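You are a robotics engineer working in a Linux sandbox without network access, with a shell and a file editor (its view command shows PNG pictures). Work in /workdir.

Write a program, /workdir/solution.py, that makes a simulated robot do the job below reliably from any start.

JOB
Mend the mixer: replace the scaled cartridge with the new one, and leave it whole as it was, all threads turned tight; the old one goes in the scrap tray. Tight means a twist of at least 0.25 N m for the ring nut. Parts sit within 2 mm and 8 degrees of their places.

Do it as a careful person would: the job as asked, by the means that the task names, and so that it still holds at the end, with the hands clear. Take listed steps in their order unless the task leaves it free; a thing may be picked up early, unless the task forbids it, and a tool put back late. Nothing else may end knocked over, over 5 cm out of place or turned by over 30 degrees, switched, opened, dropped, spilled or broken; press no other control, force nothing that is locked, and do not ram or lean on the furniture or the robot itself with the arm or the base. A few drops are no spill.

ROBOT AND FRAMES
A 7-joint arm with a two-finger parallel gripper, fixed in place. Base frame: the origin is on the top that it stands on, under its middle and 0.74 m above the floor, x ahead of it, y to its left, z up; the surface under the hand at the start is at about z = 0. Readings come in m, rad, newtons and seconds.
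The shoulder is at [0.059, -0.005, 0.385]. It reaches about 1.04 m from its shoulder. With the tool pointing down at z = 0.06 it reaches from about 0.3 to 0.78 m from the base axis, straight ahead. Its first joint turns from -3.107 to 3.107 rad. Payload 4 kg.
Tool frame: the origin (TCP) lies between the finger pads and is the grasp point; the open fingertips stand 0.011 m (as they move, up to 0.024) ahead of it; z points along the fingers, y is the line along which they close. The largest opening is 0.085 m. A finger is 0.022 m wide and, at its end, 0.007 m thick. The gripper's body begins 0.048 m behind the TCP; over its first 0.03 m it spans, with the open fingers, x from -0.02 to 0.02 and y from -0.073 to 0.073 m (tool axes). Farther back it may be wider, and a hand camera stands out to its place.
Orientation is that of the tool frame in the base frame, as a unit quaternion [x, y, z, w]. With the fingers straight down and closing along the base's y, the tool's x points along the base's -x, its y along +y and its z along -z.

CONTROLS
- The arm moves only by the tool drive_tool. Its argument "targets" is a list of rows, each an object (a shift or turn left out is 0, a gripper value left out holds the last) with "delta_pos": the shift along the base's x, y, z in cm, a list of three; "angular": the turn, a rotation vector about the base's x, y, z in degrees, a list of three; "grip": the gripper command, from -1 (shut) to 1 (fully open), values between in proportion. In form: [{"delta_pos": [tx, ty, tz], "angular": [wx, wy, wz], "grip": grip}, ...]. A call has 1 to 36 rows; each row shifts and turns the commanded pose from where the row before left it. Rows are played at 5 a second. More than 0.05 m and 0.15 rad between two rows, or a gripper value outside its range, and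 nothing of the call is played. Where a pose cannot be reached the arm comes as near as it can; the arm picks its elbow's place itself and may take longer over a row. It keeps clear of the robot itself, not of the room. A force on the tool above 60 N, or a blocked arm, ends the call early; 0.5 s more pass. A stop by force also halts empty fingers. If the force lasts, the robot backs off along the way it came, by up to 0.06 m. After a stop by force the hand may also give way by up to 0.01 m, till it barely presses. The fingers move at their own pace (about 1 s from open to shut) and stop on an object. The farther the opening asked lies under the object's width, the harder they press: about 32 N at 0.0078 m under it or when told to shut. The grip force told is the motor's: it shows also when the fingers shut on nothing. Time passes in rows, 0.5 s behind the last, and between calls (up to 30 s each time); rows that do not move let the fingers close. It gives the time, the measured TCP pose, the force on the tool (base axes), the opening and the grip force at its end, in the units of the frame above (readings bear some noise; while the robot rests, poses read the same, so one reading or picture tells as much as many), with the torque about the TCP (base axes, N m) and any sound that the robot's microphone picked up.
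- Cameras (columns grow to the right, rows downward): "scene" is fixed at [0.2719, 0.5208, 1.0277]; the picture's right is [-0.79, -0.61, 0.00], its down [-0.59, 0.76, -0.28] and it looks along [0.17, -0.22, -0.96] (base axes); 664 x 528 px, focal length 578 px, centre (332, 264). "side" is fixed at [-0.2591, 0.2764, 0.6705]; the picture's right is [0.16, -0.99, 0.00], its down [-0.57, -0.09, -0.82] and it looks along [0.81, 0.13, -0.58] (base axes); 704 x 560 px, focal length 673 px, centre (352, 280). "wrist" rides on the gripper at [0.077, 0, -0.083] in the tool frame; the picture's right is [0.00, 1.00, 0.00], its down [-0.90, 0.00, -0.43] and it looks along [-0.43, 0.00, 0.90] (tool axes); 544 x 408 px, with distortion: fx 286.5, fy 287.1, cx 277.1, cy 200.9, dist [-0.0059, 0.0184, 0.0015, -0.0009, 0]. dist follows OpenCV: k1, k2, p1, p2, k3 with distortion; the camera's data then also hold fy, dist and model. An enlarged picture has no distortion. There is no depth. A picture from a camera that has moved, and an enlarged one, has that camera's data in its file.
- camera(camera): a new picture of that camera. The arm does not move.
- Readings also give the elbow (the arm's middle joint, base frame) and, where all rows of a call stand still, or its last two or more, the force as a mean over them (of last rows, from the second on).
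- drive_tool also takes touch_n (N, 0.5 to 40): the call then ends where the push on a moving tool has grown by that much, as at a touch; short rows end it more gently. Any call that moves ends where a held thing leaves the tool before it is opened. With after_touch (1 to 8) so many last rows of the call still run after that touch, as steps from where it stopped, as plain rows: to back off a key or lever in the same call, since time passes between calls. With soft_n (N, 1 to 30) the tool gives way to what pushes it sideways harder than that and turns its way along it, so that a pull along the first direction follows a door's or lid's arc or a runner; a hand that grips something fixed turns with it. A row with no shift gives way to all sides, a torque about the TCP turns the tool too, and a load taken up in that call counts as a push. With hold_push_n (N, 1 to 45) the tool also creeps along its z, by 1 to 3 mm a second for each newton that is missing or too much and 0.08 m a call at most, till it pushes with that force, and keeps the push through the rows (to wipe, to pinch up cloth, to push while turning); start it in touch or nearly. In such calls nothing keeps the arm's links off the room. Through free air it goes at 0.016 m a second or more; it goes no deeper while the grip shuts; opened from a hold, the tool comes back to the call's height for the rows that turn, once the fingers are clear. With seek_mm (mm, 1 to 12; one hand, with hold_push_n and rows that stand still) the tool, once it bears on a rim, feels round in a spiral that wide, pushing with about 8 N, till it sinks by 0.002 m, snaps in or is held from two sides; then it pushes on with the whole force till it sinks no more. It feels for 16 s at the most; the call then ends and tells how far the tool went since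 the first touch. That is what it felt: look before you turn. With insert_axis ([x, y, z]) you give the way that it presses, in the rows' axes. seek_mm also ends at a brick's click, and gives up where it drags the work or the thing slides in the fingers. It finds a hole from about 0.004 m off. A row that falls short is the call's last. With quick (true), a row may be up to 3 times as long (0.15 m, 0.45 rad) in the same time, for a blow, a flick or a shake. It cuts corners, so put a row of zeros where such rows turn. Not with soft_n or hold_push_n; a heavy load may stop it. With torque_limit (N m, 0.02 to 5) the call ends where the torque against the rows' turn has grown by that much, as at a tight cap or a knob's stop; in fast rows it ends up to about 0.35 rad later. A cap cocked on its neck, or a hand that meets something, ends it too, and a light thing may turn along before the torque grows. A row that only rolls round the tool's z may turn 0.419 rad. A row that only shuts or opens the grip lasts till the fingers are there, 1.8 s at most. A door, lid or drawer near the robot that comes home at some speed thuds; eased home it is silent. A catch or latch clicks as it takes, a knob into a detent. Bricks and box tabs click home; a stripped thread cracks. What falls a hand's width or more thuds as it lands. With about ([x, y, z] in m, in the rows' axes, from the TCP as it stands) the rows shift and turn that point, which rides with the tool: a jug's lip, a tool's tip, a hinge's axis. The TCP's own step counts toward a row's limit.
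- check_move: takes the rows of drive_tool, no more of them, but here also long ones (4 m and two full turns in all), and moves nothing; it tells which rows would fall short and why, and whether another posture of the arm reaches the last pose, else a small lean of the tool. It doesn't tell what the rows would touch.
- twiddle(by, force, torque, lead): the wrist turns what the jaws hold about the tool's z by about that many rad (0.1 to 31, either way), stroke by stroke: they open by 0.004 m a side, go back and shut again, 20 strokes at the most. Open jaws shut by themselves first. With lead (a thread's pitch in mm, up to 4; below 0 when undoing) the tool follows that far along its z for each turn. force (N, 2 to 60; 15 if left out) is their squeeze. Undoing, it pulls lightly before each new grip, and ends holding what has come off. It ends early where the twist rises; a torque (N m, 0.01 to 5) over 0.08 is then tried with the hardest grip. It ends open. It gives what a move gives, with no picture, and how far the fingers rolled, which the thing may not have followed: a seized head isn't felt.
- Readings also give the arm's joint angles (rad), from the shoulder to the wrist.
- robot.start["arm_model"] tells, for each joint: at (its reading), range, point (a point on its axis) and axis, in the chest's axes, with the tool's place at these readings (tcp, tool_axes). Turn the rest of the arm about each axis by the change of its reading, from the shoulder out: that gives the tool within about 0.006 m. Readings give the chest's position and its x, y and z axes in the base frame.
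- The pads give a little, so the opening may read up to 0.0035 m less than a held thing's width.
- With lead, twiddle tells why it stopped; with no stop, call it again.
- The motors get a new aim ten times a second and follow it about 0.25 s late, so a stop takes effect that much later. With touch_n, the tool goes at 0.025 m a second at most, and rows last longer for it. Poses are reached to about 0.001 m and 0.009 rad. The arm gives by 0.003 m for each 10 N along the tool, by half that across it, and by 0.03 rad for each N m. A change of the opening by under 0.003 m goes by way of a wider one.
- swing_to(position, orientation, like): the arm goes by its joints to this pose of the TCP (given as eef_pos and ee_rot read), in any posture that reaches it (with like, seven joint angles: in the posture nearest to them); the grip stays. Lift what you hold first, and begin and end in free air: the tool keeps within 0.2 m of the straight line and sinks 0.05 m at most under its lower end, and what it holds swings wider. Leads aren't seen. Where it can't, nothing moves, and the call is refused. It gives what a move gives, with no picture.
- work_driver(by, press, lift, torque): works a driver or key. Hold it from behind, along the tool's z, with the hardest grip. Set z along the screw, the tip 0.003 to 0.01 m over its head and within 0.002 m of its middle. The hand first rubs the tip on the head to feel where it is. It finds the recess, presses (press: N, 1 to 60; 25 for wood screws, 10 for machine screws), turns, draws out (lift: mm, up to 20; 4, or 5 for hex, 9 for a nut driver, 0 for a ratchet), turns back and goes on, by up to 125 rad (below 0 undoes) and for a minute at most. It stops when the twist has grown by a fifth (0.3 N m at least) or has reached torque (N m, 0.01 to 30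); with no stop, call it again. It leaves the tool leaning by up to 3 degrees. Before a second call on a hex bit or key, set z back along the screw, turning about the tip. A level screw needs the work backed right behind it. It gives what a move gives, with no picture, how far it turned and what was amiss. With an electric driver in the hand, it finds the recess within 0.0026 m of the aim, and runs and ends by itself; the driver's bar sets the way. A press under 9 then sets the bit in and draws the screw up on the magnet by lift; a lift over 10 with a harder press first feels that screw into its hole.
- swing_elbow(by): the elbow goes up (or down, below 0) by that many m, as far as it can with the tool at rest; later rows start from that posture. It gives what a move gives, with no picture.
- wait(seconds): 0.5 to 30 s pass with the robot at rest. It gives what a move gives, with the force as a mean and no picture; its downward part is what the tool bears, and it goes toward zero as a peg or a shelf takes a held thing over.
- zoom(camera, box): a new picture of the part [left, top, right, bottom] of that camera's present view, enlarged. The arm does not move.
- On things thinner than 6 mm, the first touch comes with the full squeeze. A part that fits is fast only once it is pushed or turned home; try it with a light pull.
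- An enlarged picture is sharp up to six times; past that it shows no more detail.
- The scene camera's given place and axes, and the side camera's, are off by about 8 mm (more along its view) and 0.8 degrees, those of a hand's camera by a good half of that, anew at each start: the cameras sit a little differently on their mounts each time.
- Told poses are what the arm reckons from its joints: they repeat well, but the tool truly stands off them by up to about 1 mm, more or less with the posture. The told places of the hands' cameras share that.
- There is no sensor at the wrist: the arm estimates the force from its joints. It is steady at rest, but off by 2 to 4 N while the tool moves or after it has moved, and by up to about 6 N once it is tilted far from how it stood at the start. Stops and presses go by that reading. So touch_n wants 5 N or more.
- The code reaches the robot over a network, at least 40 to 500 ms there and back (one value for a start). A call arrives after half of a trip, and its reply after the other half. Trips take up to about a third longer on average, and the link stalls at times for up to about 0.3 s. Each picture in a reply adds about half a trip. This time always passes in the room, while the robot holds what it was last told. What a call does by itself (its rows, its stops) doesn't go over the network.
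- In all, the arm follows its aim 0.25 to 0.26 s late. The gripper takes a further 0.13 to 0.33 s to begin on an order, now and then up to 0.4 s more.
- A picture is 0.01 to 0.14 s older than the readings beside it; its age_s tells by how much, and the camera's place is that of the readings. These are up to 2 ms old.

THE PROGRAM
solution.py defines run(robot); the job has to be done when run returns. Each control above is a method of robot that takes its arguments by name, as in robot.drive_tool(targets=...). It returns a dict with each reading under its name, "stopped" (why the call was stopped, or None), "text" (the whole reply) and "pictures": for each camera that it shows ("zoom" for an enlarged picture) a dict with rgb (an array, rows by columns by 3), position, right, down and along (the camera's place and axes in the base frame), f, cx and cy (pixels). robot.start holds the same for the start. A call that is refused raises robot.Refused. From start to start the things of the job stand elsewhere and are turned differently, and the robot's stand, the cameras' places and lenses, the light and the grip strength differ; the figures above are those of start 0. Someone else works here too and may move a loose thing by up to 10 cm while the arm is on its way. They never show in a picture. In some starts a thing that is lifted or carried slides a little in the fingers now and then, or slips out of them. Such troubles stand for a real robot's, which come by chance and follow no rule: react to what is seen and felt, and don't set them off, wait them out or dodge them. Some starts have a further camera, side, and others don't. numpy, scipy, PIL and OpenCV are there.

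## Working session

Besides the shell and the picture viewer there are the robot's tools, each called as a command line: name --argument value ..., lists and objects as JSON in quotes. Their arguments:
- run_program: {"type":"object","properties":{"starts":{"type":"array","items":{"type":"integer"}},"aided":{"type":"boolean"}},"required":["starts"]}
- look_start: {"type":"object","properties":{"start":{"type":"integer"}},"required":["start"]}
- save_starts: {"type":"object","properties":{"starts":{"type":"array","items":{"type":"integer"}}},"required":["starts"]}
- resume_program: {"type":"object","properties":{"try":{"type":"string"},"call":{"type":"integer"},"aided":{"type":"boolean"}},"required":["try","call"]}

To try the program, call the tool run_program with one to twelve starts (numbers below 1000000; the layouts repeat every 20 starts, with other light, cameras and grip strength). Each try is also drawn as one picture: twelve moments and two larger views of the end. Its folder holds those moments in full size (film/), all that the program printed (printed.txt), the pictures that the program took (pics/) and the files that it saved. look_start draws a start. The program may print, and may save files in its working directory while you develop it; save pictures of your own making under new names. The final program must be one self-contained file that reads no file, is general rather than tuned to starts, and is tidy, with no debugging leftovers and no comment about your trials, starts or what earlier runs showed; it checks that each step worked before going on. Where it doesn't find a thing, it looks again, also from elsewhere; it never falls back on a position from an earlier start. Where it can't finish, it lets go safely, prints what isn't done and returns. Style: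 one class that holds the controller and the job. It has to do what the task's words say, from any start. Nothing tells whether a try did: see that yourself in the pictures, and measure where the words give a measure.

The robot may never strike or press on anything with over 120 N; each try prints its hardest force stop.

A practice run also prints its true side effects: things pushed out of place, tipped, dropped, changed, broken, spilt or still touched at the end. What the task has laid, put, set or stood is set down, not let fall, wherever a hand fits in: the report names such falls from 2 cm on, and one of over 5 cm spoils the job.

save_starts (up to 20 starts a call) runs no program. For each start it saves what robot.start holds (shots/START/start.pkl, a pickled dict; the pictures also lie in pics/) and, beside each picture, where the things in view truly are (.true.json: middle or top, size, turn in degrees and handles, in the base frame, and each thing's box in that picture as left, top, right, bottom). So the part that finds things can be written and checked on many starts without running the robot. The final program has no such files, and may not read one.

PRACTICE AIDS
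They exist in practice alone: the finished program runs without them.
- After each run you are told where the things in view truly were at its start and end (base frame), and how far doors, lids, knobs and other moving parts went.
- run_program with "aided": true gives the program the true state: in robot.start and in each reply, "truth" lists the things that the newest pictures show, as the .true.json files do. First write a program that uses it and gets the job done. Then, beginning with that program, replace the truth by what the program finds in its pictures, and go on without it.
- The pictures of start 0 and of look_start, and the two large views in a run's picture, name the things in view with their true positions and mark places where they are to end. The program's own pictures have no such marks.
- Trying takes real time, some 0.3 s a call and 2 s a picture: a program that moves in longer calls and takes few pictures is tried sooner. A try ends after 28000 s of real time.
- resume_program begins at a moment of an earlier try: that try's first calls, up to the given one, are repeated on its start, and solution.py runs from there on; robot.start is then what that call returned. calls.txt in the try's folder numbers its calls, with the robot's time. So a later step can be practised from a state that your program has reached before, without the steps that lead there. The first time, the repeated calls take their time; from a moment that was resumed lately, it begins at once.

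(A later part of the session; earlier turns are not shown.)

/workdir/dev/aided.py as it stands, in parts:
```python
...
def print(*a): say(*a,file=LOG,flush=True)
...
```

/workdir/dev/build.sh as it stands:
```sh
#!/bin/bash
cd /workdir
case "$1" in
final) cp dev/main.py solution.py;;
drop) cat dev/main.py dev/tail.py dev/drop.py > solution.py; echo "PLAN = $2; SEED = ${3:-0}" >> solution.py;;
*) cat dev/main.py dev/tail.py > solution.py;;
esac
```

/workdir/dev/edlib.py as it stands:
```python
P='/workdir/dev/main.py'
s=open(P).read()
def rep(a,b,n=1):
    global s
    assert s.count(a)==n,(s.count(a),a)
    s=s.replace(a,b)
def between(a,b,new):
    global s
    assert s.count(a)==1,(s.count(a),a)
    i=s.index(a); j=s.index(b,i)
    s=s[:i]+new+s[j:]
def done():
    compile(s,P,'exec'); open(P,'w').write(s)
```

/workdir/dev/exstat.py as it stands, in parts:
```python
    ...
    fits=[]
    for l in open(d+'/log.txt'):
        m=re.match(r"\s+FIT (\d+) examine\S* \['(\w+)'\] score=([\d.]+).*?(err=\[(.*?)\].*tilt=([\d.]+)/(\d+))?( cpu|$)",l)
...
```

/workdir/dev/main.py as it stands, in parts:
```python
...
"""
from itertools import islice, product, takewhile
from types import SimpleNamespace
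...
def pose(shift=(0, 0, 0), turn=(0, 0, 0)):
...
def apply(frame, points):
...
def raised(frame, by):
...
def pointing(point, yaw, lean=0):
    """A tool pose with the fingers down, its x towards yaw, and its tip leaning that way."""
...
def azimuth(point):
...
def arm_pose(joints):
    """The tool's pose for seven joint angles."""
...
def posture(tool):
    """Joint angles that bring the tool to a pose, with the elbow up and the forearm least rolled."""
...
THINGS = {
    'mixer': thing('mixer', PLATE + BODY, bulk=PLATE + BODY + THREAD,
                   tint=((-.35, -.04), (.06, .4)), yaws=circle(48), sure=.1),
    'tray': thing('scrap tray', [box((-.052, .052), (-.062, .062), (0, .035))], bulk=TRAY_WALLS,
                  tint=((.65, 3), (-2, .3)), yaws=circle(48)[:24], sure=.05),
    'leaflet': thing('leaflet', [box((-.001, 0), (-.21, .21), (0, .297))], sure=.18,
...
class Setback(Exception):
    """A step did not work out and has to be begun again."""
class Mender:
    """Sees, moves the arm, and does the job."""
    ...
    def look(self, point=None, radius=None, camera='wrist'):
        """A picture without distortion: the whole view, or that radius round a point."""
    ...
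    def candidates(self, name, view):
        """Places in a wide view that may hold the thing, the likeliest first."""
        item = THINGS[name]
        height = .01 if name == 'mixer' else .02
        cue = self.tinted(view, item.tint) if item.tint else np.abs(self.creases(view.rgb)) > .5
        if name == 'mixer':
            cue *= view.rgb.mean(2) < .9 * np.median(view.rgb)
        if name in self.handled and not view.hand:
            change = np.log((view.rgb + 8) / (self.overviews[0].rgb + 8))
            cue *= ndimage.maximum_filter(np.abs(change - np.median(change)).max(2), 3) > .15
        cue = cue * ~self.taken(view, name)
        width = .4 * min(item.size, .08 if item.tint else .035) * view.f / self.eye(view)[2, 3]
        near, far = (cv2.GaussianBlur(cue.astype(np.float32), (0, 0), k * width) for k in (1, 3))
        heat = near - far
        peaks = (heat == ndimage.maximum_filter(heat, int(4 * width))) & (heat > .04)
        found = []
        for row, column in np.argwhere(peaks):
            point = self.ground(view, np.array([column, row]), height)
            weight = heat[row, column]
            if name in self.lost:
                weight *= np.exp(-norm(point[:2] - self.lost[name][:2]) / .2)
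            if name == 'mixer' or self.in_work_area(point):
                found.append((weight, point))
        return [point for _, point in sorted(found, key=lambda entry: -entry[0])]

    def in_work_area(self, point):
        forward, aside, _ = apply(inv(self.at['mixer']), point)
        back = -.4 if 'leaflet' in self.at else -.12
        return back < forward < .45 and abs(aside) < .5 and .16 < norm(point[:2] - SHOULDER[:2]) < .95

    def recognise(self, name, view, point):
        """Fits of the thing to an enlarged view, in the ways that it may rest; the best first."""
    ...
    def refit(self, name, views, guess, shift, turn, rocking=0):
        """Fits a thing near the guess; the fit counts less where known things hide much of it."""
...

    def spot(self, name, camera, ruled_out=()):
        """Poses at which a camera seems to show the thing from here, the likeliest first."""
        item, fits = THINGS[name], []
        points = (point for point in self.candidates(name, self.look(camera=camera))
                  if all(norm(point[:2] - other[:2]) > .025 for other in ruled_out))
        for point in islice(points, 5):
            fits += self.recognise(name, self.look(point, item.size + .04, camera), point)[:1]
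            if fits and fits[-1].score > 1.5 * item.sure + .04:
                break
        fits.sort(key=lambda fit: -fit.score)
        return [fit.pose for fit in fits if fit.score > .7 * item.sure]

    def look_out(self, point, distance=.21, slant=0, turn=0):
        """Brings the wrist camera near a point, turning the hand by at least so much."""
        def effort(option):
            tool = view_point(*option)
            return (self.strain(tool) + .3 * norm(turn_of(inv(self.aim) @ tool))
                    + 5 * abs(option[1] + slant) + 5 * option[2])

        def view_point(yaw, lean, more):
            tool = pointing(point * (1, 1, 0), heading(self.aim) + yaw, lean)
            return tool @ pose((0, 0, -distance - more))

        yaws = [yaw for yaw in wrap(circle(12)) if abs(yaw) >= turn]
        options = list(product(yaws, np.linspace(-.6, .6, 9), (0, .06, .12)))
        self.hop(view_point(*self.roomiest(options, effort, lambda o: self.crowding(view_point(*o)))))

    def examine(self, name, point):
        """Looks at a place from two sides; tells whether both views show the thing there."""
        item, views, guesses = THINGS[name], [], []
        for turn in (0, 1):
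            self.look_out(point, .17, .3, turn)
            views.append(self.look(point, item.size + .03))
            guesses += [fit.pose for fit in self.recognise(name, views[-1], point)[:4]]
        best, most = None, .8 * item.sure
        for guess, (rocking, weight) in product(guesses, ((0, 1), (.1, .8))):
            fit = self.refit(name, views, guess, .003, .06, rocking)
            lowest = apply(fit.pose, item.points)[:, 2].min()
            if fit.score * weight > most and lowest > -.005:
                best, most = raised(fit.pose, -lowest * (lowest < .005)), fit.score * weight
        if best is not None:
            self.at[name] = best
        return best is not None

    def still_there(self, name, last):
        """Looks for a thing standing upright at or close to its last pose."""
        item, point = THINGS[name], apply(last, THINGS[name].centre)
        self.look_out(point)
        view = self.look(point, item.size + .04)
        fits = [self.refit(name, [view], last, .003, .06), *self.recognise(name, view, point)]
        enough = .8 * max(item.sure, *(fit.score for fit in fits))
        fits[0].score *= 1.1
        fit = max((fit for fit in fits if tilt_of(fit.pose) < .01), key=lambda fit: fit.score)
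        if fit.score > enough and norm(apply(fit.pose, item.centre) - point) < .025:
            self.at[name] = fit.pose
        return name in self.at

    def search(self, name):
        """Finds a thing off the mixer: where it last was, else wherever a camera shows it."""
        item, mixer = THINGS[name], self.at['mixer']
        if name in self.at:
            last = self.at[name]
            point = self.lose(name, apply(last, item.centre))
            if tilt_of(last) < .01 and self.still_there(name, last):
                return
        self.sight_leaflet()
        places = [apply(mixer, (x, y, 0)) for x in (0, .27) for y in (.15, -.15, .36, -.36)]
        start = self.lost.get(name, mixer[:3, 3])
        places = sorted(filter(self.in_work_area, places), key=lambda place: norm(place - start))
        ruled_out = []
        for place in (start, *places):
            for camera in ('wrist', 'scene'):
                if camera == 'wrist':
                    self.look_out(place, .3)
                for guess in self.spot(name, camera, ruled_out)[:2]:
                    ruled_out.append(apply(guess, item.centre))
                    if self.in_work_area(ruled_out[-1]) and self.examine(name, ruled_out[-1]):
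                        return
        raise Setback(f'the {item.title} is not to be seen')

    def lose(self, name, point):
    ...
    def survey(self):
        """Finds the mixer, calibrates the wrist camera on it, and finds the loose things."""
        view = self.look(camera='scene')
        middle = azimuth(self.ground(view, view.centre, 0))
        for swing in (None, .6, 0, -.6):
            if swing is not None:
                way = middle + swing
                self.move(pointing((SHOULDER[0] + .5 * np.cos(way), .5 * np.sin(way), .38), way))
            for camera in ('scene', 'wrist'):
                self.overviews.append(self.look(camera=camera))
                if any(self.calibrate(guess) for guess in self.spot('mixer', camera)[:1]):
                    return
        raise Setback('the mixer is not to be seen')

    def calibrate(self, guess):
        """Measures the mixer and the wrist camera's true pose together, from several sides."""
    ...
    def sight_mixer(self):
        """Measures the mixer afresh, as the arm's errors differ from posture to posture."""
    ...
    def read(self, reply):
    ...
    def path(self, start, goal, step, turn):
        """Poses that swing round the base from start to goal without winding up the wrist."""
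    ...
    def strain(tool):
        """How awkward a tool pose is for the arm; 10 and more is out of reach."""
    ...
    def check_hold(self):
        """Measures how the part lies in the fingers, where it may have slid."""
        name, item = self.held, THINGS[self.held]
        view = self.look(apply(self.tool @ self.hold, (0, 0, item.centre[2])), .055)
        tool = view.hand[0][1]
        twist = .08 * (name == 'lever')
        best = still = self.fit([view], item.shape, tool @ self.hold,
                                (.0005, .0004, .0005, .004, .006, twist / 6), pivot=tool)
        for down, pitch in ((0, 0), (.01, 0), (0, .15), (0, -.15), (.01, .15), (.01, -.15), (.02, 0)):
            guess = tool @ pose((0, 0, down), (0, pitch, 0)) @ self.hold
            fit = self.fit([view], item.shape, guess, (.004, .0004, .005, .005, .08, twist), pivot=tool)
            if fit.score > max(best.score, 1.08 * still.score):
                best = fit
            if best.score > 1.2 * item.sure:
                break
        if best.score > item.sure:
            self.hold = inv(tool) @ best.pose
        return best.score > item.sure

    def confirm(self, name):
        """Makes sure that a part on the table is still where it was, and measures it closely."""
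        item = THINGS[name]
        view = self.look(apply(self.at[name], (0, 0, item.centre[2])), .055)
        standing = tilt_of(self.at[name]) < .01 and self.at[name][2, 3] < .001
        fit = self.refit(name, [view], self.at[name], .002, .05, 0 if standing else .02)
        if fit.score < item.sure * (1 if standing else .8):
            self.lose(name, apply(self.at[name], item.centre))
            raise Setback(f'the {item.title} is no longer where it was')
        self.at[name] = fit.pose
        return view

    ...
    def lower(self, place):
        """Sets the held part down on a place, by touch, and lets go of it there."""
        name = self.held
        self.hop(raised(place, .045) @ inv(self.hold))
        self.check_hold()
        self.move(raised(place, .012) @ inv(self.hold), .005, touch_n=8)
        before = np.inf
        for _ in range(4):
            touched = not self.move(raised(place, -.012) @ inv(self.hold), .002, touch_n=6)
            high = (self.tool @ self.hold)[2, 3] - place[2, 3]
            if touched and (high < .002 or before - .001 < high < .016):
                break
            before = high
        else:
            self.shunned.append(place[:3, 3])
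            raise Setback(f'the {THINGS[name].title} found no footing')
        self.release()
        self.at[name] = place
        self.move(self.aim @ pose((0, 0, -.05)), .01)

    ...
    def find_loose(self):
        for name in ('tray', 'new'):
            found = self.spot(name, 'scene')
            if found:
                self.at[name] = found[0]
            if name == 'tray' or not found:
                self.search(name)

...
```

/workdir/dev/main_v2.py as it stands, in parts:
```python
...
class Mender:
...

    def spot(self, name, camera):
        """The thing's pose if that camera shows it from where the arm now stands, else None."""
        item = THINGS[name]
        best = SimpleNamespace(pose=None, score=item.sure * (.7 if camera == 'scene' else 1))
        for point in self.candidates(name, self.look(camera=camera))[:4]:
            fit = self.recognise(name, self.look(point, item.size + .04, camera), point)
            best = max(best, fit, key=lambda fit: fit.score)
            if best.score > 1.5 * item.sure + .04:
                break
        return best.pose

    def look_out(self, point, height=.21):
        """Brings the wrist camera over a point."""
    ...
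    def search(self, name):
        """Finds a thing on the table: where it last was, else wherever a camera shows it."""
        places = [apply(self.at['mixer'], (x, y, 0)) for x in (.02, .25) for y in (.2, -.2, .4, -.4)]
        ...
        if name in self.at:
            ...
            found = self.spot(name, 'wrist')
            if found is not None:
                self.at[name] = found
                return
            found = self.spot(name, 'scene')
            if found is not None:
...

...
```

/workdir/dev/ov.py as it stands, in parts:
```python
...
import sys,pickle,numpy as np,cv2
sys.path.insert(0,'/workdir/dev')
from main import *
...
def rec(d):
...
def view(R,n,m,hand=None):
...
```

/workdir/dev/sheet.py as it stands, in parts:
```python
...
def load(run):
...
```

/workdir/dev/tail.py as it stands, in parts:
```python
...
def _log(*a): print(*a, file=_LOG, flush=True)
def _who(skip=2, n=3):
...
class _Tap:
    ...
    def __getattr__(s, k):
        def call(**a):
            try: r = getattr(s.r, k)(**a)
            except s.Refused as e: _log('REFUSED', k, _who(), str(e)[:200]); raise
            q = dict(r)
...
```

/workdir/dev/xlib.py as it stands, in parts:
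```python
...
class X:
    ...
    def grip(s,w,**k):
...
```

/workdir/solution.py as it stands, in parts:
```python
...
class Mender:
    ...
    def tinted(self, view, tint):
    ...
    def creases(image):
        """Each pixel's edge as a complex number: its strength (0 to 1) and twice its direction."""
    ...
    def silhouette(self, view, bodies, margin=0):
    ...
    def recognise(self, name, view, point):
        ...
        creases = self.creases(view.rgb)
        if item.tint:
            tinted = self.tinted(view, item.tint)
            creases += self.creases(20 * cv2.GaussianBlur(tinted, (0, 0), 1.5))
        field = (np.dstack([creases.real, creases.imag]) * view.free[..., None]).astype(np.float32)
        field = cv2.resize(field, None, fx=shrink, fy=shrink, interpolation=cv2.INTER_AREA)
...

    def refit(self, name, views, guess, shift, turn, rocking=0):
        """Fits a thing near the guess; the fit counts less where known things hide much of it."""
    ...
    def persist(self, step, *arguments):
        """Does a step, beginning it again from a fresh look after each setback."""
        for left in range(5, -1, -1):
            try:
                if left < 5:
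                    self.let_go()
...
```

View /workdir/pics/o.png

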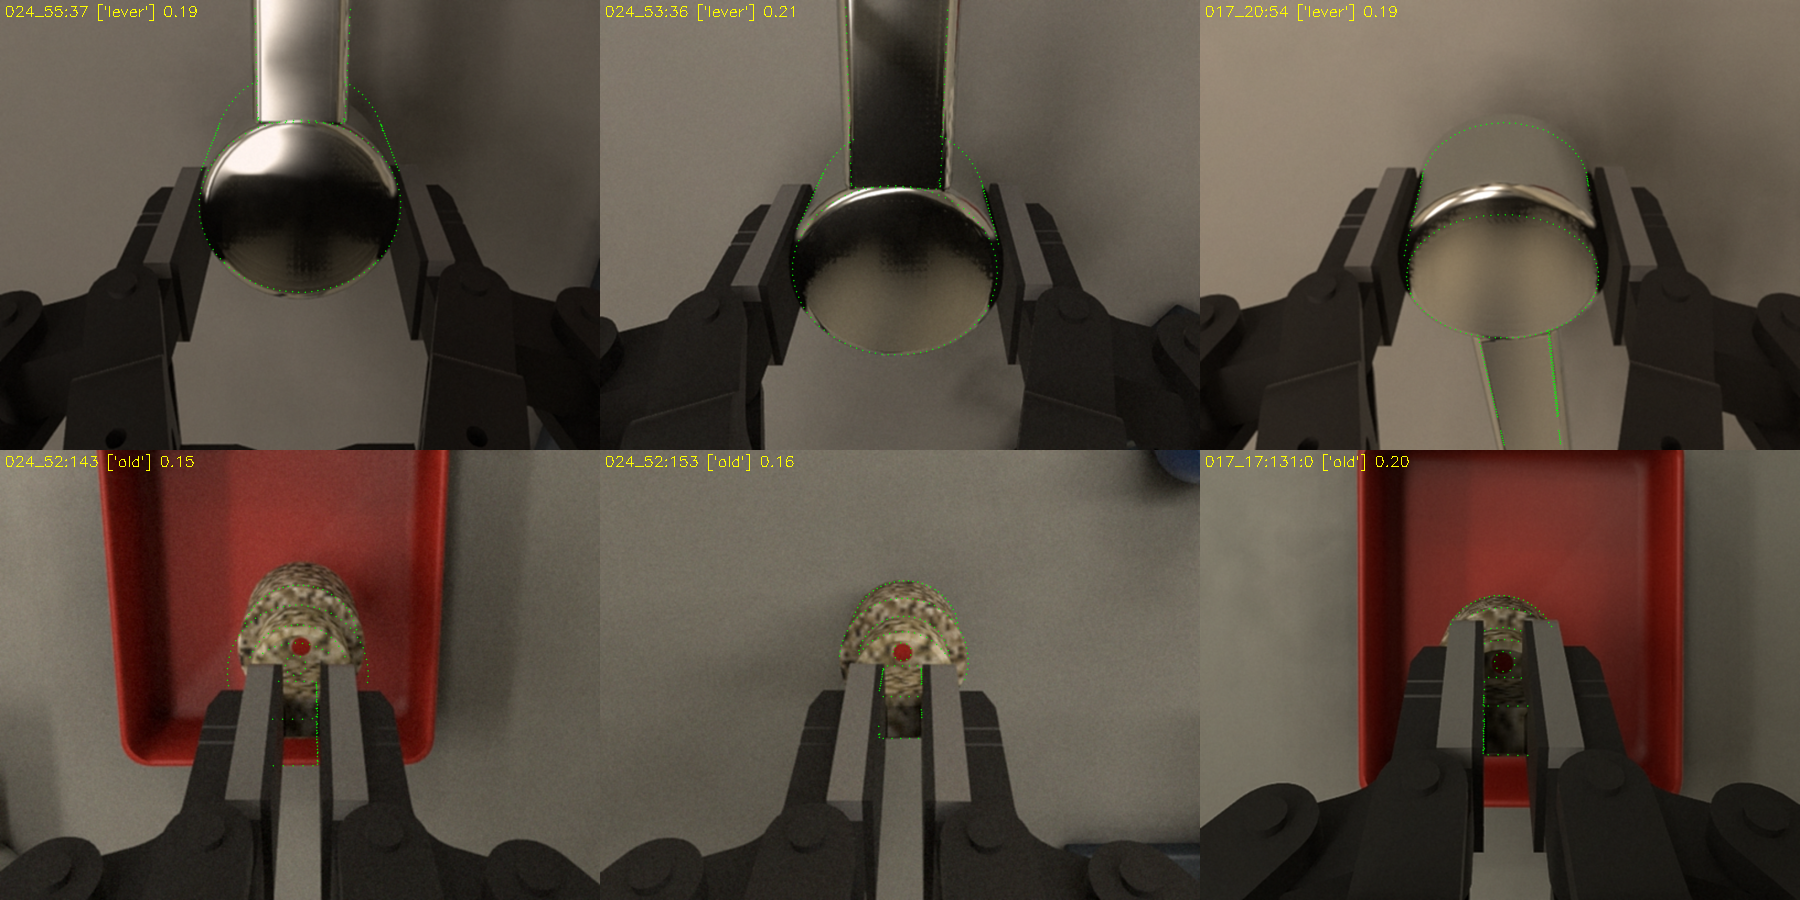

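```bash
cd /workdir; export OMP_NUM_THREADS=1; cat > dev/hist.py <<'E'
"""hist.py run 'true name': when it moved"""
import sys; sys.path.insert(0,'/workdir/dev')
from ov import *
R=rec(sys.argv[1]); last=None
who={int(l.split()[0]):l.split()[1] for l in open('runs/'+sys.argv[1].replace('_','_start')+'/log.txt') if l[0].isdigit()}
for i,(k,a,r) in enumerate(R['calls']):
    for t in r.get('truth') or []:
        if t['name']==sys.argv[2] and (last is None or norm(np.subtract(t['centre'],last))>.003): last=t['centre']; print(i+1,who.get(i+1),last,t['tilt'],r.get('eef_pos'))
E
python dev/hist.py 024_44 'scrap tray'
cat > /tmp/e.py <<'E'
import sys; sys.path.insert(0,'/workdir/dev')
from edlib import *
between("        if name in self.handled and not view.hand:","        cue = cue * ~self.taken","")
rep("back < forward < .45","back < forward < .39")
between("    def spot(self, name","    def look_out(",'''    def spot(self, name, camera):
        """The pose at which a camera seems to show a coloured thing from here, or None."""
        item, best, most = THINGS[name], None, .7 * THINGS[name].sure
        for point in self.candidates(name, self.look(camera=camera))[:5]:
            for fit in self.recognise(name, self.look(point, item.size + .04, camera), point):
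                if fit.score > most:
                    best, most = fit.pose, fit.score
            if most > 1.5 * item.sure + .04:
                break
        return best

''')
between("    def examine(self, name","    def still_there(",'''    def examine(self, name, point):
        """Looks at a place from two sides; tells whether both views show the thing there."""
        item, views, guesses = THINGS[name], [], []
        for turn, margin in ((0, .05), (1, .03)):
            self.look_out(point, .17, .3, turn)
            views.append(self.look(point, item.size + margin))
            fits = self.recognise(name, views[-1], point)
            guesses += [fit.pose for fit in fits[:4] if fit.score > .7 * item.sure]
            if not guesses:
                return False
            point = apply(guesses[0], item.centre)
        best, most = None, item.sure
        for guess, (rocking, weight) in product(guesses, ((0, 1), (.1, .8))):
            fit = self.refit(name, views, guess, .003, .06, rocking)
            lowest = apply(fit.pose, item.points)[:, 2].min()
            if fit.score * weight > most and lowest > -.005 and self.in_work_area(fit.pose[:3, 3]):
                best, most = raised(fit.pose, -lowest * (lowest < .005)), fit.score * weight
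        if best is not None:
            self.at[name] = best
        return best is not None

''')
between("        ruled_out = []\n        for place in (start","        raise Setback(f'the {item.title} is not to be seen')",'''        ruled_out = []
        for place in (None, start, *places):
            if place is not None:
                self.look_out(place, .3)
            points = [point for point in self.candidates(name, self.look())
                      if all(norm(point - other) > .03 for other in ruled_out)]
            for point in points[:2]:
                if self.examine(name, point):
                    return
                ruled_out.append(point)
''')
rep("""                if any(self.calibrate(guess) for guess in self.spot('mixer', camera)[:1]):
""","""                guess = self.spot('mixer', camera)
                if guess is not None and self.calibrate(guess):
""")
rep("""            if found:
                self.at[name] = found[0]
            if name == 'tray' or not found:
""","""            if found is not None:
                self.at[name] = found
            if name == 'tray' or found is None:
""")
rep("""            if found:
                self.at['tray'] = found[0]
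""","""            if found is not None:
                self.at['tray'] = found
""")
rep("from itertools import islice, product","from itertools import product")
between("        best = still = self.fit([view]","    def confirm(",'''        best = self.fit([view], item.shape, tool @ self.hold,
                        (.0005, .0004, .0005, .004, .006, twist / 6), pivot=tool)
        best.score *= 1.15
        play = (.004, .0004, .005, .005, .08, twist)
        for down, pitch in (*product((0, .01), (0, .15, -.15)), (.02, 0)):
            guess = tool @ pose((0, 0, down), (0, pitch, 0)) @ self.hold
            best = max(best, self.fit([view], item.shape, guess, play, pivot=tool),
                       key=lambda fit: fit.score)
        if best.score > item.sure:
            self.hold = inv(tool) @ best.pose

''')
rep("""            self.check_hold()
            self.sight_mixer()
""","""            self.check_hold()
            if inv(self.hold)[2, 3] < self.grip.pose[2, 3] - .0045:
                raise Setback(f'the {THINGS[name].title} has slid too deep between the fingers')
            self.sight_mixer()
""")
done()
E
python /tmp/e.py; grep -n "def search" -A26 dev/main.py
```

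```text
1 LOOK [0.77, 0.05, 0.018] 0 None
34 hop<lower<take_off [0.792, 0.042, 0.018] 0 [0.6245, 0.1834, 0.1353]
636:    def search(self, name):
637-        """Finds a thing off the mixer: where it last was, else wherever a camera shows it."""
638-        item, mixer = THINGS[name], self.at['mixer']
639-        if name in self.at:
640-            last = self.at[name]
641-            point = self.lose(name, apply(last, item.centre))
642-            if tilt_of(last) < .01 and self.still_there(name, last):
643-                return
644-        self.sight_leaflet()
645-        places = [apply(mixer, (x, y, 0)) for x in (0, .27) for y in (.15, -.15, .36, -.36)]
646-        start = self.lost.get(name, mixer[:3, 3])
647-        places = sorted(filter(self.in_work_area, places), key=lambda place: norm(place - start))
648-        ruled_out = []
649-        for place in (None, start, *places):
650-            if place is not None:
651-                self.look_out(place, .3)
652-            points = [point for point in self.candidates(name, self.look())
653-                      if all(norm(point - other) > .03 for other in ruled_out)]
654-            for point in points[:2]:
655-                if self.examine(name, point):
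656-                    return
657-                ruled_out.append(point)
658-        raise Setback(f'the {item.title} is not to be seen')
659-
660-    def lose(self, name, point):
661-        self.at.pop(name, None)
662-        self.lost[name] = point
```

```bash
cd /workdir; export OMP_NUM_THREADS=1; cat > /tmp/e.py <<'E'
import sys; sys.path.insert(0,'/workdir/dev')
from edlib import *
rep("""            tinted = self.tinted(view, item.tint)
            creases += self.creases(20 * cv2.GaussianBlur(tinted, (0, 0), 1.5))
""","""            creases += self.creases(20 * cv2.GaussianBlur(self.tinted(view, item.tint), (0, 0), 1.5))
""")
between("        if item.tint:\n            areas =","    def refit(",'''        return sorted((fit for fit in fits if self.colour_suits(name, view, fit.pose)),
                      key=lambda fit: -fit.score)

    def colour_suits(self, name, view, frame):
        """Whether a thing shows its own colour or, if it has none, not the new cartridge's."""
        item = THINGS[name]
        area = self.silhouette(view, [(item.shape, frame)])
        coloured = self.tinted(view, item.tint or THINGS['new'].tint)[area].sum() > .1 * area.sum()
        return coloured == bool(item.tint)

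''')
done()
E
python /tmp/e.py; dev/build.sh drop "dict(new=1,lever=2,dome=1,nut=1,old=2)" 7; sed -i 's/for left in range(5, -1, -1)/for left in range(2, -1, -1)/; s/if left < 5:/if left < 2:/' solution.py
```

```text
(no output)
```

run_program --starts '[5,7,8,9,10,14]' --aided true

```text
start 5: the program ran to its end; ended at 2447 s after 960 calls; force stops 1, the hardest at 78 N; side effects: mixer scrap was pushed out of place; mixer old cartridge is still touched; mixer nut was dropped, not set down; mixer lever was dropped, not set down; picture: runs/025_start5/film.png
truly, at the start (base frame, m): new cartridge middle [0.187, -0.21, 0.04], turned 148.0 degrees; tap lever middle [0.349, -0.429, 0.146], turned 135.0 degrees; dome cover middle [0.325, -0.452, 0.114], turned 135.0 degrees; mixer scrap top [0.545, -0.615, 0.004], turned 135.0 degrees; leaflet middle [0.127, -0.597, 0.133], turned 142.0 degrees
truly, at the end (base frame, m): new cartridge middle [0.526, -0.299, 0.04], turned 78.0 degrees; tap lever middle [0.532, -0.602, 0.039], turned 90.0 degrees; ring nut middle [0.175, -0.325, 0.023], turned -45.0 degrees; dome cover middle [0.432, -0.207, 0.016], turned 146.0 degrees; scaled cartridge middle [0.42, -0.379, 0.323], turned 37.0 degrees; mixer scrap top [0.578, -0.66, 0.004], turned 124.0 degrees; leaflet middle [0.127, -0.597, 0.133], turned 142.0 degrees
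Trying again: the new cartridge slipped out.
Trying again: the new cartridge slipped out.
RECOVERED new True calls 94-149 tilt now 0
Trying again: the arm finds no way there.
RECOVERED lever True calls 206-214 tilt now 0
Trying again: the lever slipped out.
Trying again: the arm finds no way there.
Trying again: the lever is not to be seen.
RECOVERED lever False calls 298-499 tilt now 14
Trying again: the arm finds no way there.
RECOVERED dome True calls 558-630 tilt now 0
Trying again: the ring nut slipped out.
Trying again: the ring nut is not to be seen.
RECOVERED nut False calls 698-806 tilt now 90
Trying again: the scaled cartridge is no longer where it was.
Trying again: the arm finds no way there.
RECOVERED old False calls 836-948 tilt now 72

start 7: the program ran to its end; ended at 705 s after 327 calls; force stops 0; side effects: mixer nut is still touched; picture: runs/025_start7/film.png
truly, at the start (base frame, m): new cartridge middle [0.349, 0.145, 0.04], turned -157.0 degrees; tap lever middle [0.49, -0.146, 0.146], turned 135.0 degrees; dome cover middle [0.467, -0.17, 0.114], turned 135.0 degrees; mixer scrap top [0.686, -0.332, 0.004], turned 135.0 degrees; leaflet middle [0.32, -0.301, 0.133], turned 136.0 degrees
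truly, at the end (base frame, m): new cartridge middle [0.583, 0.075, 0.04], turned -78.0 degrees; tap lever middle [0.508, 0.094, 0.016], turned 16.0 degrees; ring nut middle [0.559, -0.086, 0.311], turned 53.0 degrees; dome cover middle [0.648, -0.102, 0.016], turned 142.0 degrees; scaled cartridge middle [0.467, -0.17, 0.115], turned 134.0 degrees; mixer scrap top [0.686, -0.332, 0.004], turned 135.0 degrees; leaflet middle [0.32, -0.301, 0.133], turned 136.0 degrees; scrap tray middle [0.686, -0.332, 0.018], turned 135.0 degrees
Trying again: the arm finds no way there.
Trying again: the arm finds no way there.
RECOVERED new False calls 44-62 tilt now 90
Trying again: the hand met something on its way down.
Trying again: the lever is no longer where it was.
Trying again: the lever slipped out.
solution.py:126: RuntimeWarning: invalid value encountered in divide
  rows.append(np.c_[p + along * (q - p), np.tile((q - p) / norm(q - p), (count, 1))])
RECOVERED dome True calls 192-207 tilt now 0
Trying again: the ring nut slipped out.
Trying again: the arm finds no way there.
Trying again: the fingers missed the scaled cartridge.
Trying again: the arm finds no way there.
CRASH  .045) @ inv(self.hold))
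    ~~~~~~~~^^^^^^^^^^^^^^^^^^^^^^^^^^^^^^^^^^^^^^
  File "solution.py", line 888, in hop
    self.swing(over)
    ~~~~~~~~~~^^^^^^
  File "solution.py", line 855, in swing
    self.swing(goal, False)
    ~~~~~~~~~~^^^^^^^^^^^^^
  File "solution.py", line 852, in swing
    raise Setback('the arm finds no way there') from None
<run_path>.Setback: the arm finds no way there

start 8: the program ran to its end; ended at 1002 s after 457 calls; force stops 0; side effects: mixer old cartridge was dropped, not set down; mixer lever was dropped, not set down; mixer nut was dropped, not set down; picture: runs/025_start8/film.png
truly, at the start (base frame, m): new cartridge middle [0.226, 0.805, 0.04], turned 21.0 degrees; tap lever middle [0.244, 0.55, 0.146], turned 90.0 degrees; dome cover middle [0.21, 0.55, 0.114], turned 90.0 degrees; mixer scrap top [0.25, 0.28, 0.004], turned 90.0 degrees; leaflet middle [-0.042, 0.566, 0.133], turned 81.0 degrees
truly, at the end (base frame, m): new cartridge middle [0.382, 0.397, 0.04], turned -128.0 degrees; tap lever middle [0.175, 0.359, 0.019], turned 177.0 degrees; dome cover middle [0.564, 0.673, 0.016], turned 68.0 degrees; scaled cartridge middle [0.341, 0.586, 0.017], turned -6.0 degrees; mixer scrap top [0.25, 0.276, 0.004], turned 92.0 degrees; scrap tray middle [0.25, 0.276, 0.018], turned 92.0 degrees; leaflet middle [-0.042, 0.566, 0.133], turned 81.0 degrees
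RECOVERED new True calls 36-66 tilt now 0
RECOVERED lever True calls 101-161 tilt now 0
Trying again: the lever cannot be gripped where it lies.
Trying again: the lever cannot be gripped where it lies.
RECOVERED lever False calls 175-200 tilt now 90
Trying again: the dome cover is no longer where it was.
RECOVERED dome True calls 245-252 tilt now 0
RECOVERED nut True calls 320-331 tilt now 0
RECOVERED old True calls 363-418 tilt now 0
Trying again: the scaled cartridge cannot be gripped where it lies.
Trying again: the scaled cartridge cannot be gripped where it lies.
RECOVERED old False calls 432-457 tilt now 92

start 9: the program ran to its end; ended at 581 s after 323 calls; force stops 0; side effects: mixer nut is still touched; mixer lever was dropped, not set down; mixer nut was dropped, not set down; picture: runs/025_start9/film.png
truly, at the start (base frame, m): new cartridge middle [0.377, 0.124, 0.04], turned -89.0 degrees; tap lever middle [0.55, 0.093, 0.146], turned 180.0 degrees; dome cover middle [0.55, 0.06, 0.114], turned 180.0 degrees; mixer scrap top [0.82, 0.1, 0.004], turned 180.0 degrees
truly, at the end (base frame, m): new cartridge middle [0.697, 0.135, 0.04], turned -141.0 degrees; tap lever middle [0.693, 0.327, 0.016], turned -177.0 degrees; ring nut middle [0.557, 0.183, 0.313], turned 75.0 degrees; dome cover middle [0.551, 0.311, 0.016], turned -163.0 degrees; scaled cartridge middle [0.55, 0.06, 0.115], turned -178.0 degrees; mixer scrap top [0.82, 0.1, 0.004], turned 180.0 degrees; leaflet middle [0.508, -0.147, 0.133], turned 177.0 degrees; scrap tray middle [0.82, 0.1, 0.018], turned 180.0 degrees
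RECOVERED new True calls 35-45 tilt now 0
RECOVERED lever True calls 80-93 tilt now 0
RECOVERED lever True calls 107-121 tilt now 0
Trying again: the arm finds no way there.
RECOVERED dome True calls 154-213 tilt now 0
Trying again: the arm finds no way there.
Trying again: the arm finds no way there.
RECOVERED nut False calls 277-297 tilt now 140
Trying again: the fingers met something on their way to the scaled cartridge.
Trying again: the arm finds no way there.
CRASH  .045) @ inv(self.hold))
    ~~~~~~~~^^^^^^^^^^^^^^^^^^^^^^^^^^^^^^^^^^^^^^
  File "solution.py", line 888, in hop
    self.swing(over)
    ~~~~~~~~~~^^^^^^
  File "solution.py", line 855, in swing
    self.swing(goal, False)
    ~~~~~~~~~~^^^^^^^^^^^^^
  File "solution.py", line 852, in swing
    raise Setback('the arm finds no way there') from None
<run_path>.Setback: the arm finds no way there

start 10: the program ran to its end; ended at 1192 s after 707 calls; force stops 0; side effects: mixer nut was dropped, not set down; mixer lever was dropped, not set down; picture: runs/025_start10/film.png
truly, at the start (base frame, m): new cartridge middle [0.334, 0.049, 0.04], turned -20.0 degrees; tap lever middle [0.5, -0.057, 0.146], turned 180.0 degrees; dome cover middle [0.5, -0.09, 0.114], turned 180.0 degrees; mixer scrap top [0.77, -0.05, 0.004], turned 180.0 degrees
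truly, at the end (base frame, m): new cartridge middle [0.467, 0.018, 0.017], turned 115.0 degrees; tap lever middle [0.68, 0.169, 0.016], turned 148.0 degrees; ring nut middle [0.44, 0.199, 0.023], turned -120.0 degrees; dome cover middle [0.198, -0.02, 0.016], turned -44.0 degrees; scaled cartridge middle [0.5, -0.089, 0.115], turned 179.0 degrees; mixer scrap top [0.77, -0.05, 0.004], turned 180.0 degrees; scrap tray middle [0.77, -0.05, 0.018], turned 180.0 degrees
Trying again: the new cartridge is not to be seen.
Trying again: the new cartridge is not to be seen.
RECOVERED new False calls 35-110 tilt now 90
RECOVERED lever True calls 145-152 tilt now 0
Trying again: the lever slipped out.
RECOVERED lever True calls 166-259 tilt now 0
Trying again: the dome cover is not to be seen.
Trying again: the dome cover is not to be seen.
RECOVERED dome False calls 291-490 tilt now 0
Trying again: the ring nut is no longer where it was.
Trying again: the ring nut slipped out.
Trying again: the arm finds no way there.
Trying again: the arm finds no way there.
RECOVERED nut False calls 588-608 tilt now 155
Trying again: the fingers missed the scaled cartridge.
Trying again: the arm finds no way there.
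CRASH solution.py", line 1149, in pick
    grip = self.set_up(name, goals)
  File "solution.py", line 1138, in set_up
    self.locate(name)
    ~~~~~~~~~~~^^^^^^
  File "solution.py", line 772, in locate
    self.search(name)
    ~~~~~~~~~~~^^^^^^
  File "solution.py", line 662, in search
    raise Setback(f'the {item.title} is not to be seen')
<run_path>.Setback: the scaled cartridge is not to be seen

start 14: the program ran to its end; ended at 873 s after 507 calls; force stops 0; side effects: mixer nut is still touched; mixer nut was dropped, not set down; mixer lever was dropped, not set down; picture: runs/025_start14/film.png
truly, at the start (base frame, m): new cartridge middle [0.222, 0.178, 0.04], turned -50.0 degrees; tap lever middle [0.358, 0.349, 0.146], turned -135.0 degrees; dome cover middle [0.382, 0.325, 0.114], turned -135.0 degrees; mixer scrap top [0.545, 0.544, 0.004], turned -135.0 degrees
truly, at the end (base frame, m): new cartridge middle [0.247, 0.544, 0.04], turned -72.0 degrees; tap lever middle [0.194, 0.366, 0.016], turned 34.0 degrees; ring nut middle [0.302, 0.417, 0.312], turned -107.0 degrees; dome cover middle [0.105, 0.108, 0.016], turned -104.0 degrees; scaled cartridge middle [0.382, 0.325, 0.115], turned -136.0 degrees; mixer scrap top [0.545, 0.544, 0.004], turned -135.0 degrees; leaflet middle [0.496, 0.146, 0.133], turned -128.0 degrees; scrap tray middle [0.545, 0.544, 0.018], turned -135.0 degrees
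RECOVERED new True calls 35-65 tilt now 0
RECOVERED lever True calls 100-107 tilt now 0
Trying again: the arm finds no way there.
Trying again: the arm finds no way there.
RECOVERED lever True calls 121-183 tilt now 0
Trying again: the dome cover is no longer where it was.
Trying again: the dome cover is not to be seen.
Trying again: the arm did not get there (out of reach).
RECOVERED dome False calls 229-395 tilt now 180
Trying again: the arm finds no way there.
Trying again: the arm finds no way there.
RECOVERED nut False calls 459-479 tilt now 140
Trying again: the fingers met something on their way to the scaled cartridge.
Trying again: the arm finds no way there.
CRASH  .045) @ inv(self.hold))
    ~~~~~~~~^^^^^^^^^^^^^^^^^^^^^^^^^^^^^^^^^^^^^^
  File "solution.py", line 888, in hop
    self.swing(over)
    ~~~~~~~~~~^^^^^^
  File "solution.py", line 855, in swing
    self.swing(goal, False)
    ~~~~~~~~~~^^^^^^^^^^^^^
  File "solution.py", line 852, in swing
    raise Setback('the arm finds no way there') from None
<run_path>.Setback: the arm finds no way there
```

```bash
cd /workdir; python - <<'E'
p='/workdir/dev/tail.py'; s=open(p).read()
s=s.replace("_log('REFUSED', k, _who(), str(e)[:200])","_log('REFUSED', k, _who(), str(e)[:200], np.round(a.get('position', 0), 3), np.round(a.get('like', 0), 2))")
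open(p,'w').write(s)
E
cat dev/main.py > solution.py; cat >> solution.py <<'E'

def run(robot):
    import pickle
    np.set_printoptions(precision=2,suppress=True,linewidth=200)
    rng=np.random.default_rng(0); out=[]; now=[None]
    def go(like):
        goal=arm_pose(like)
        try:
            r=robot.swing_to(position=goal[:3,3].tolist(),like=list(map(float,like)),orientation=Rotation.from_matrix(goal[:3,:3]).as_quat().tolist())
            now[0]=np.array(r['joint angles']); return True
        except robot.Refused as e: return False
    N=posture(pointing((.47,.08,.33),azimuth((.47,.08))))
    go(N)
    while len(out)<110:
        T=pointing((rng.uniform(.3,.7),rng.uniform(.08,.3),rng.uniform(.2,.28)),rng.uniform(-3,3),rng.uniform(.45,1.25)*rng.choice([-1,1]))
        if Mender.strain(T)>=10: continue
        g=posture(T); row=dict(g=g,direct=go(g))
        if not row['direct']:
            row['legs']=[go(N+s*(g-N)) for s in (.5,1)]
        row['end']=now[0]
        row['back']=go(N)
        if not row['back']: row['back2']=[go(now[0]+s*(N-now[0])) for s in (.5,1)]
        out.append(row)
    pickle.dump((N,out),open('sw.pkl','wb'))
    print(sum(r['direct'] for r in out),len(out),sum(r['back'] for r in out))
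E
```

```text
(no output)
```

resume_program --try "021_start1" --call 21

```text
start 1: the program ran to its end; ended at 1337 s after 221 calls; force stops 0; side effects: none; picture: runs/026_start1/film.png
truly, at the start (base frame, m): new cartridge middle [0.3, 0.04, 0.04], turned -171.0 degrees; tap lever middle [0.45, -0.007, 0.146], turned 180.0 degrees; dome cover middle [0.45, -0.04, 0.114], turned 180.0 degrees; mixer scrap top [0.72, 0.0, 0.004], turned 180.0 degrees
truly, at the end (base frame, m): new cartridge middle [0.3, 0.04, 0.04], turned -171.0 degrees; tap lever middle [0.45, -0.007, 0.146], turned 180.0 degrees; dome cover middle [0.45, -0.04, 0.114], turned 180.0 degrees; mixer scrap top [0.72, 0.0, 0.004], turned 180.0 degrees; scrap tray middle [0.72, 0.0, 0.018], turned 180.0 degrees
110 110 110
```

```bash
cd /workdir; sed -i 's/while len(out)<110/while len(out)<60/' solution.py; grep -h REFUSED runs/025_start*/log.txt | awk '{print $3}' | sort | uniq -c
```

```text
      2 swing<hop<drop
      1 swing<hop<look_out
     29 swing<hop<lower
     29 swing<swing<hop
```

resume_program --try "021_start1" --call 53

```text
start 1: the program ran to its end; ended at 902 s after 133 calls; force stops 0; side effects: mixer cartridge is still touched; picture: runs/027_start1/film.png
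truly, at the start (base frame, m): new cartridge middle [0.3, 0.04, 0.04], turned -171.0 degrees; tap lever middle [0.45, -0.007, 0.146], turned 180.0 degrees; dome cover middle [0.45, -0.04, 0.114], turned 180.0 degrees; mixer scrap top [0.72, 0.0, 0.004], turned 180.0 degrees
truly, at the end (base frame, m): new cartridge middle [0.483, 0.083, 0.322], turned -71.0 degrees; tap lever middle [0.45, -0.007, 0.146], turned 180.0 degrees; dome cover middle [0.45, -0.04, 0.114], turned 180.0 degrees; mixer scrap top [0.72, 0.0, 0.004], turned 180.0 degrees; scrap tray middle [0.72, 0.0, 0.018], turned 180.0 degrees
57 60 57
```

```bash
cd /workdir; cat > /tmp/a.py <<'E'
import sys,glob; sys.path.insert(0,'/workdir/dev')
from ov import *
np.set_printoptions(precision=2,suppress=True,linewidth=200)
N,out=pickle.load(open(sorted(glob.glob('runs/0*_start1/sw.pkl'))[-1],'rb'))
rows=[]
for r in out:
    T=[arm_pose(N+s*(r['g']-N)) for s in np.linspace(0,1,21)]; P=np.array([t[:3,3] for t in T])
    u=P[-1]-P[0]; t=np.clip((P-P[0])@u/(u@u+1e-9),0,1)
    lean=[np.arccos(-t_[2,2]) for t_ in T]
    rows.append((r['direct'],norm(P-P[0]-t[:,None]*u,axis=1).max(),P[-1,2]-P[:,2].min(),max(lean),lean[-1],np.abs(r['g']-N).max(),r['g'],r.get('legs'),r['back'],r.get('back2')))
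for r in sorted(rows,key=lambda r:r[0])[:24]: print(r[0],np.array(r[1:6]),*r[6:])
A=np.array([r[1:6] for r in rows if r[0]]); print(len(A),A.max(0))
E
python /tmp/a.py
```

```text
False [0.15 0.   1.1  1.1  2.15] [ 0.81  0.91  0.    1.78 -1.58 -1.05  0.52] [True, True] False [True, True]
False [0.19 0.03 1.12 1.12 2.25] [ 1.16  0.67  0.    2.18 -1.72 -1.15  0.31] [True, True] False [True, True]
False [0.35 0.02 1.19 1.19 2.65] [ 1.05  1.01  0.    1.64 -2.42 -1.55  0.34] [True, True] False [True, True]
True [0.03 0.   0.59 0.59 0.82] [1.01 0.78 0.   1.58 0.21 1.34 0.26] None True None
True [0.06 0.   1.25 1.25 2.62] [ 0.97  0.97  0.    1.67  1.33  1.33 -2.62] None True None
True [0.03 0.   0.56 0.56 1.83] [ 0.7   0.67  0.    1.59  0.72  0.9  -1.83] None True None
True [0.02 0.   0.52 0.52 0.69] [0.64 0.98 0.   1.02 0.05 1.65 0.09] None True None
True [0.02 0.   0.99 0.99 0.72] [-0.33  0.75  0.    1.9  -0.72  1.34 -0.38] None True None
True [0.04 0.   0.95 0.95 2.53] [ 1.13  0.75  0.    1.88  1.22  1.04 -2.53] None True None
True [0.09 0.   1.2  1.2  2.6 ] [-0.22  0.9   0.    1.74 -1.46  1.2   2.6 ] None True None
True [0.01 0.   0.46 0.46 1.21] [1.07 0.29 0.   2.14 0.69 0.76 1.21] None True None
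True [0.04 0.   1.19 1.19 2.32] [-0.15  1.23  0.    1.01 -1.04  1.62  2.32] None True None
True [0.01 0.   0.64 0.64 1.03] [ 0.24  0.61  0.    1.81 -0.9   0.86 -1.03] None True None
True [0.09 0.01 1.13 1.13 1.99] [ 0.03  0.8   0.    2.07  0.63 -0.9  -0.18] None True None
True [0.14 0.   1.   0.97 2.15] [-0.18  0.71  0.    2.13 -2.15  0.78 -0.3 ] None True None
True [0.1  0.   1.08 1.07 1.76] [1.09 0.72 0.   2.41 1.76 1.07 0.02] None True None
True [0.02 0.   0.86 0.86 2.61] [-0.07  0.77  0.    1.57 -0.56  1.51  2.61] None True None
True [0.06 0.   1.1  1.1  1.27] [0.66 1.07 0.   1.33 1.27 1.2  0.81] None True None
True [0.07 0.   1.14 1.14 2.51] [ 0.02  0.84  0.    1.73 -1.41  1.16  2.51] None True None
True [0.05 0.   1.06 1.06 1.09] [1.17 0.86 0.   1.76 1.09 1.26 0.53] None True None
True [0.05 0.   1.02 1.02 2.58] [ 0.83  0.8   0.    1.77  0.98  1.29 -2.58] None True None
True [0.1  0.   1.22 1.22 1.52] [-0.18  0.87  0.    1.76 -1.52  1.2  -0.56] None True None
True [0.03 0.   1.25 1.25 2.77] [ 1.34  1.05  0.    1.54  0.71  1.67 -2.77] None True None
True [0.01 0.   0.52 0.52 2.24] [ 0.11  1.02  0.    0.89 -0.43  1.54  2.24] None True None
57 [0.14 0.01 1.25 1.25 2.77]
```

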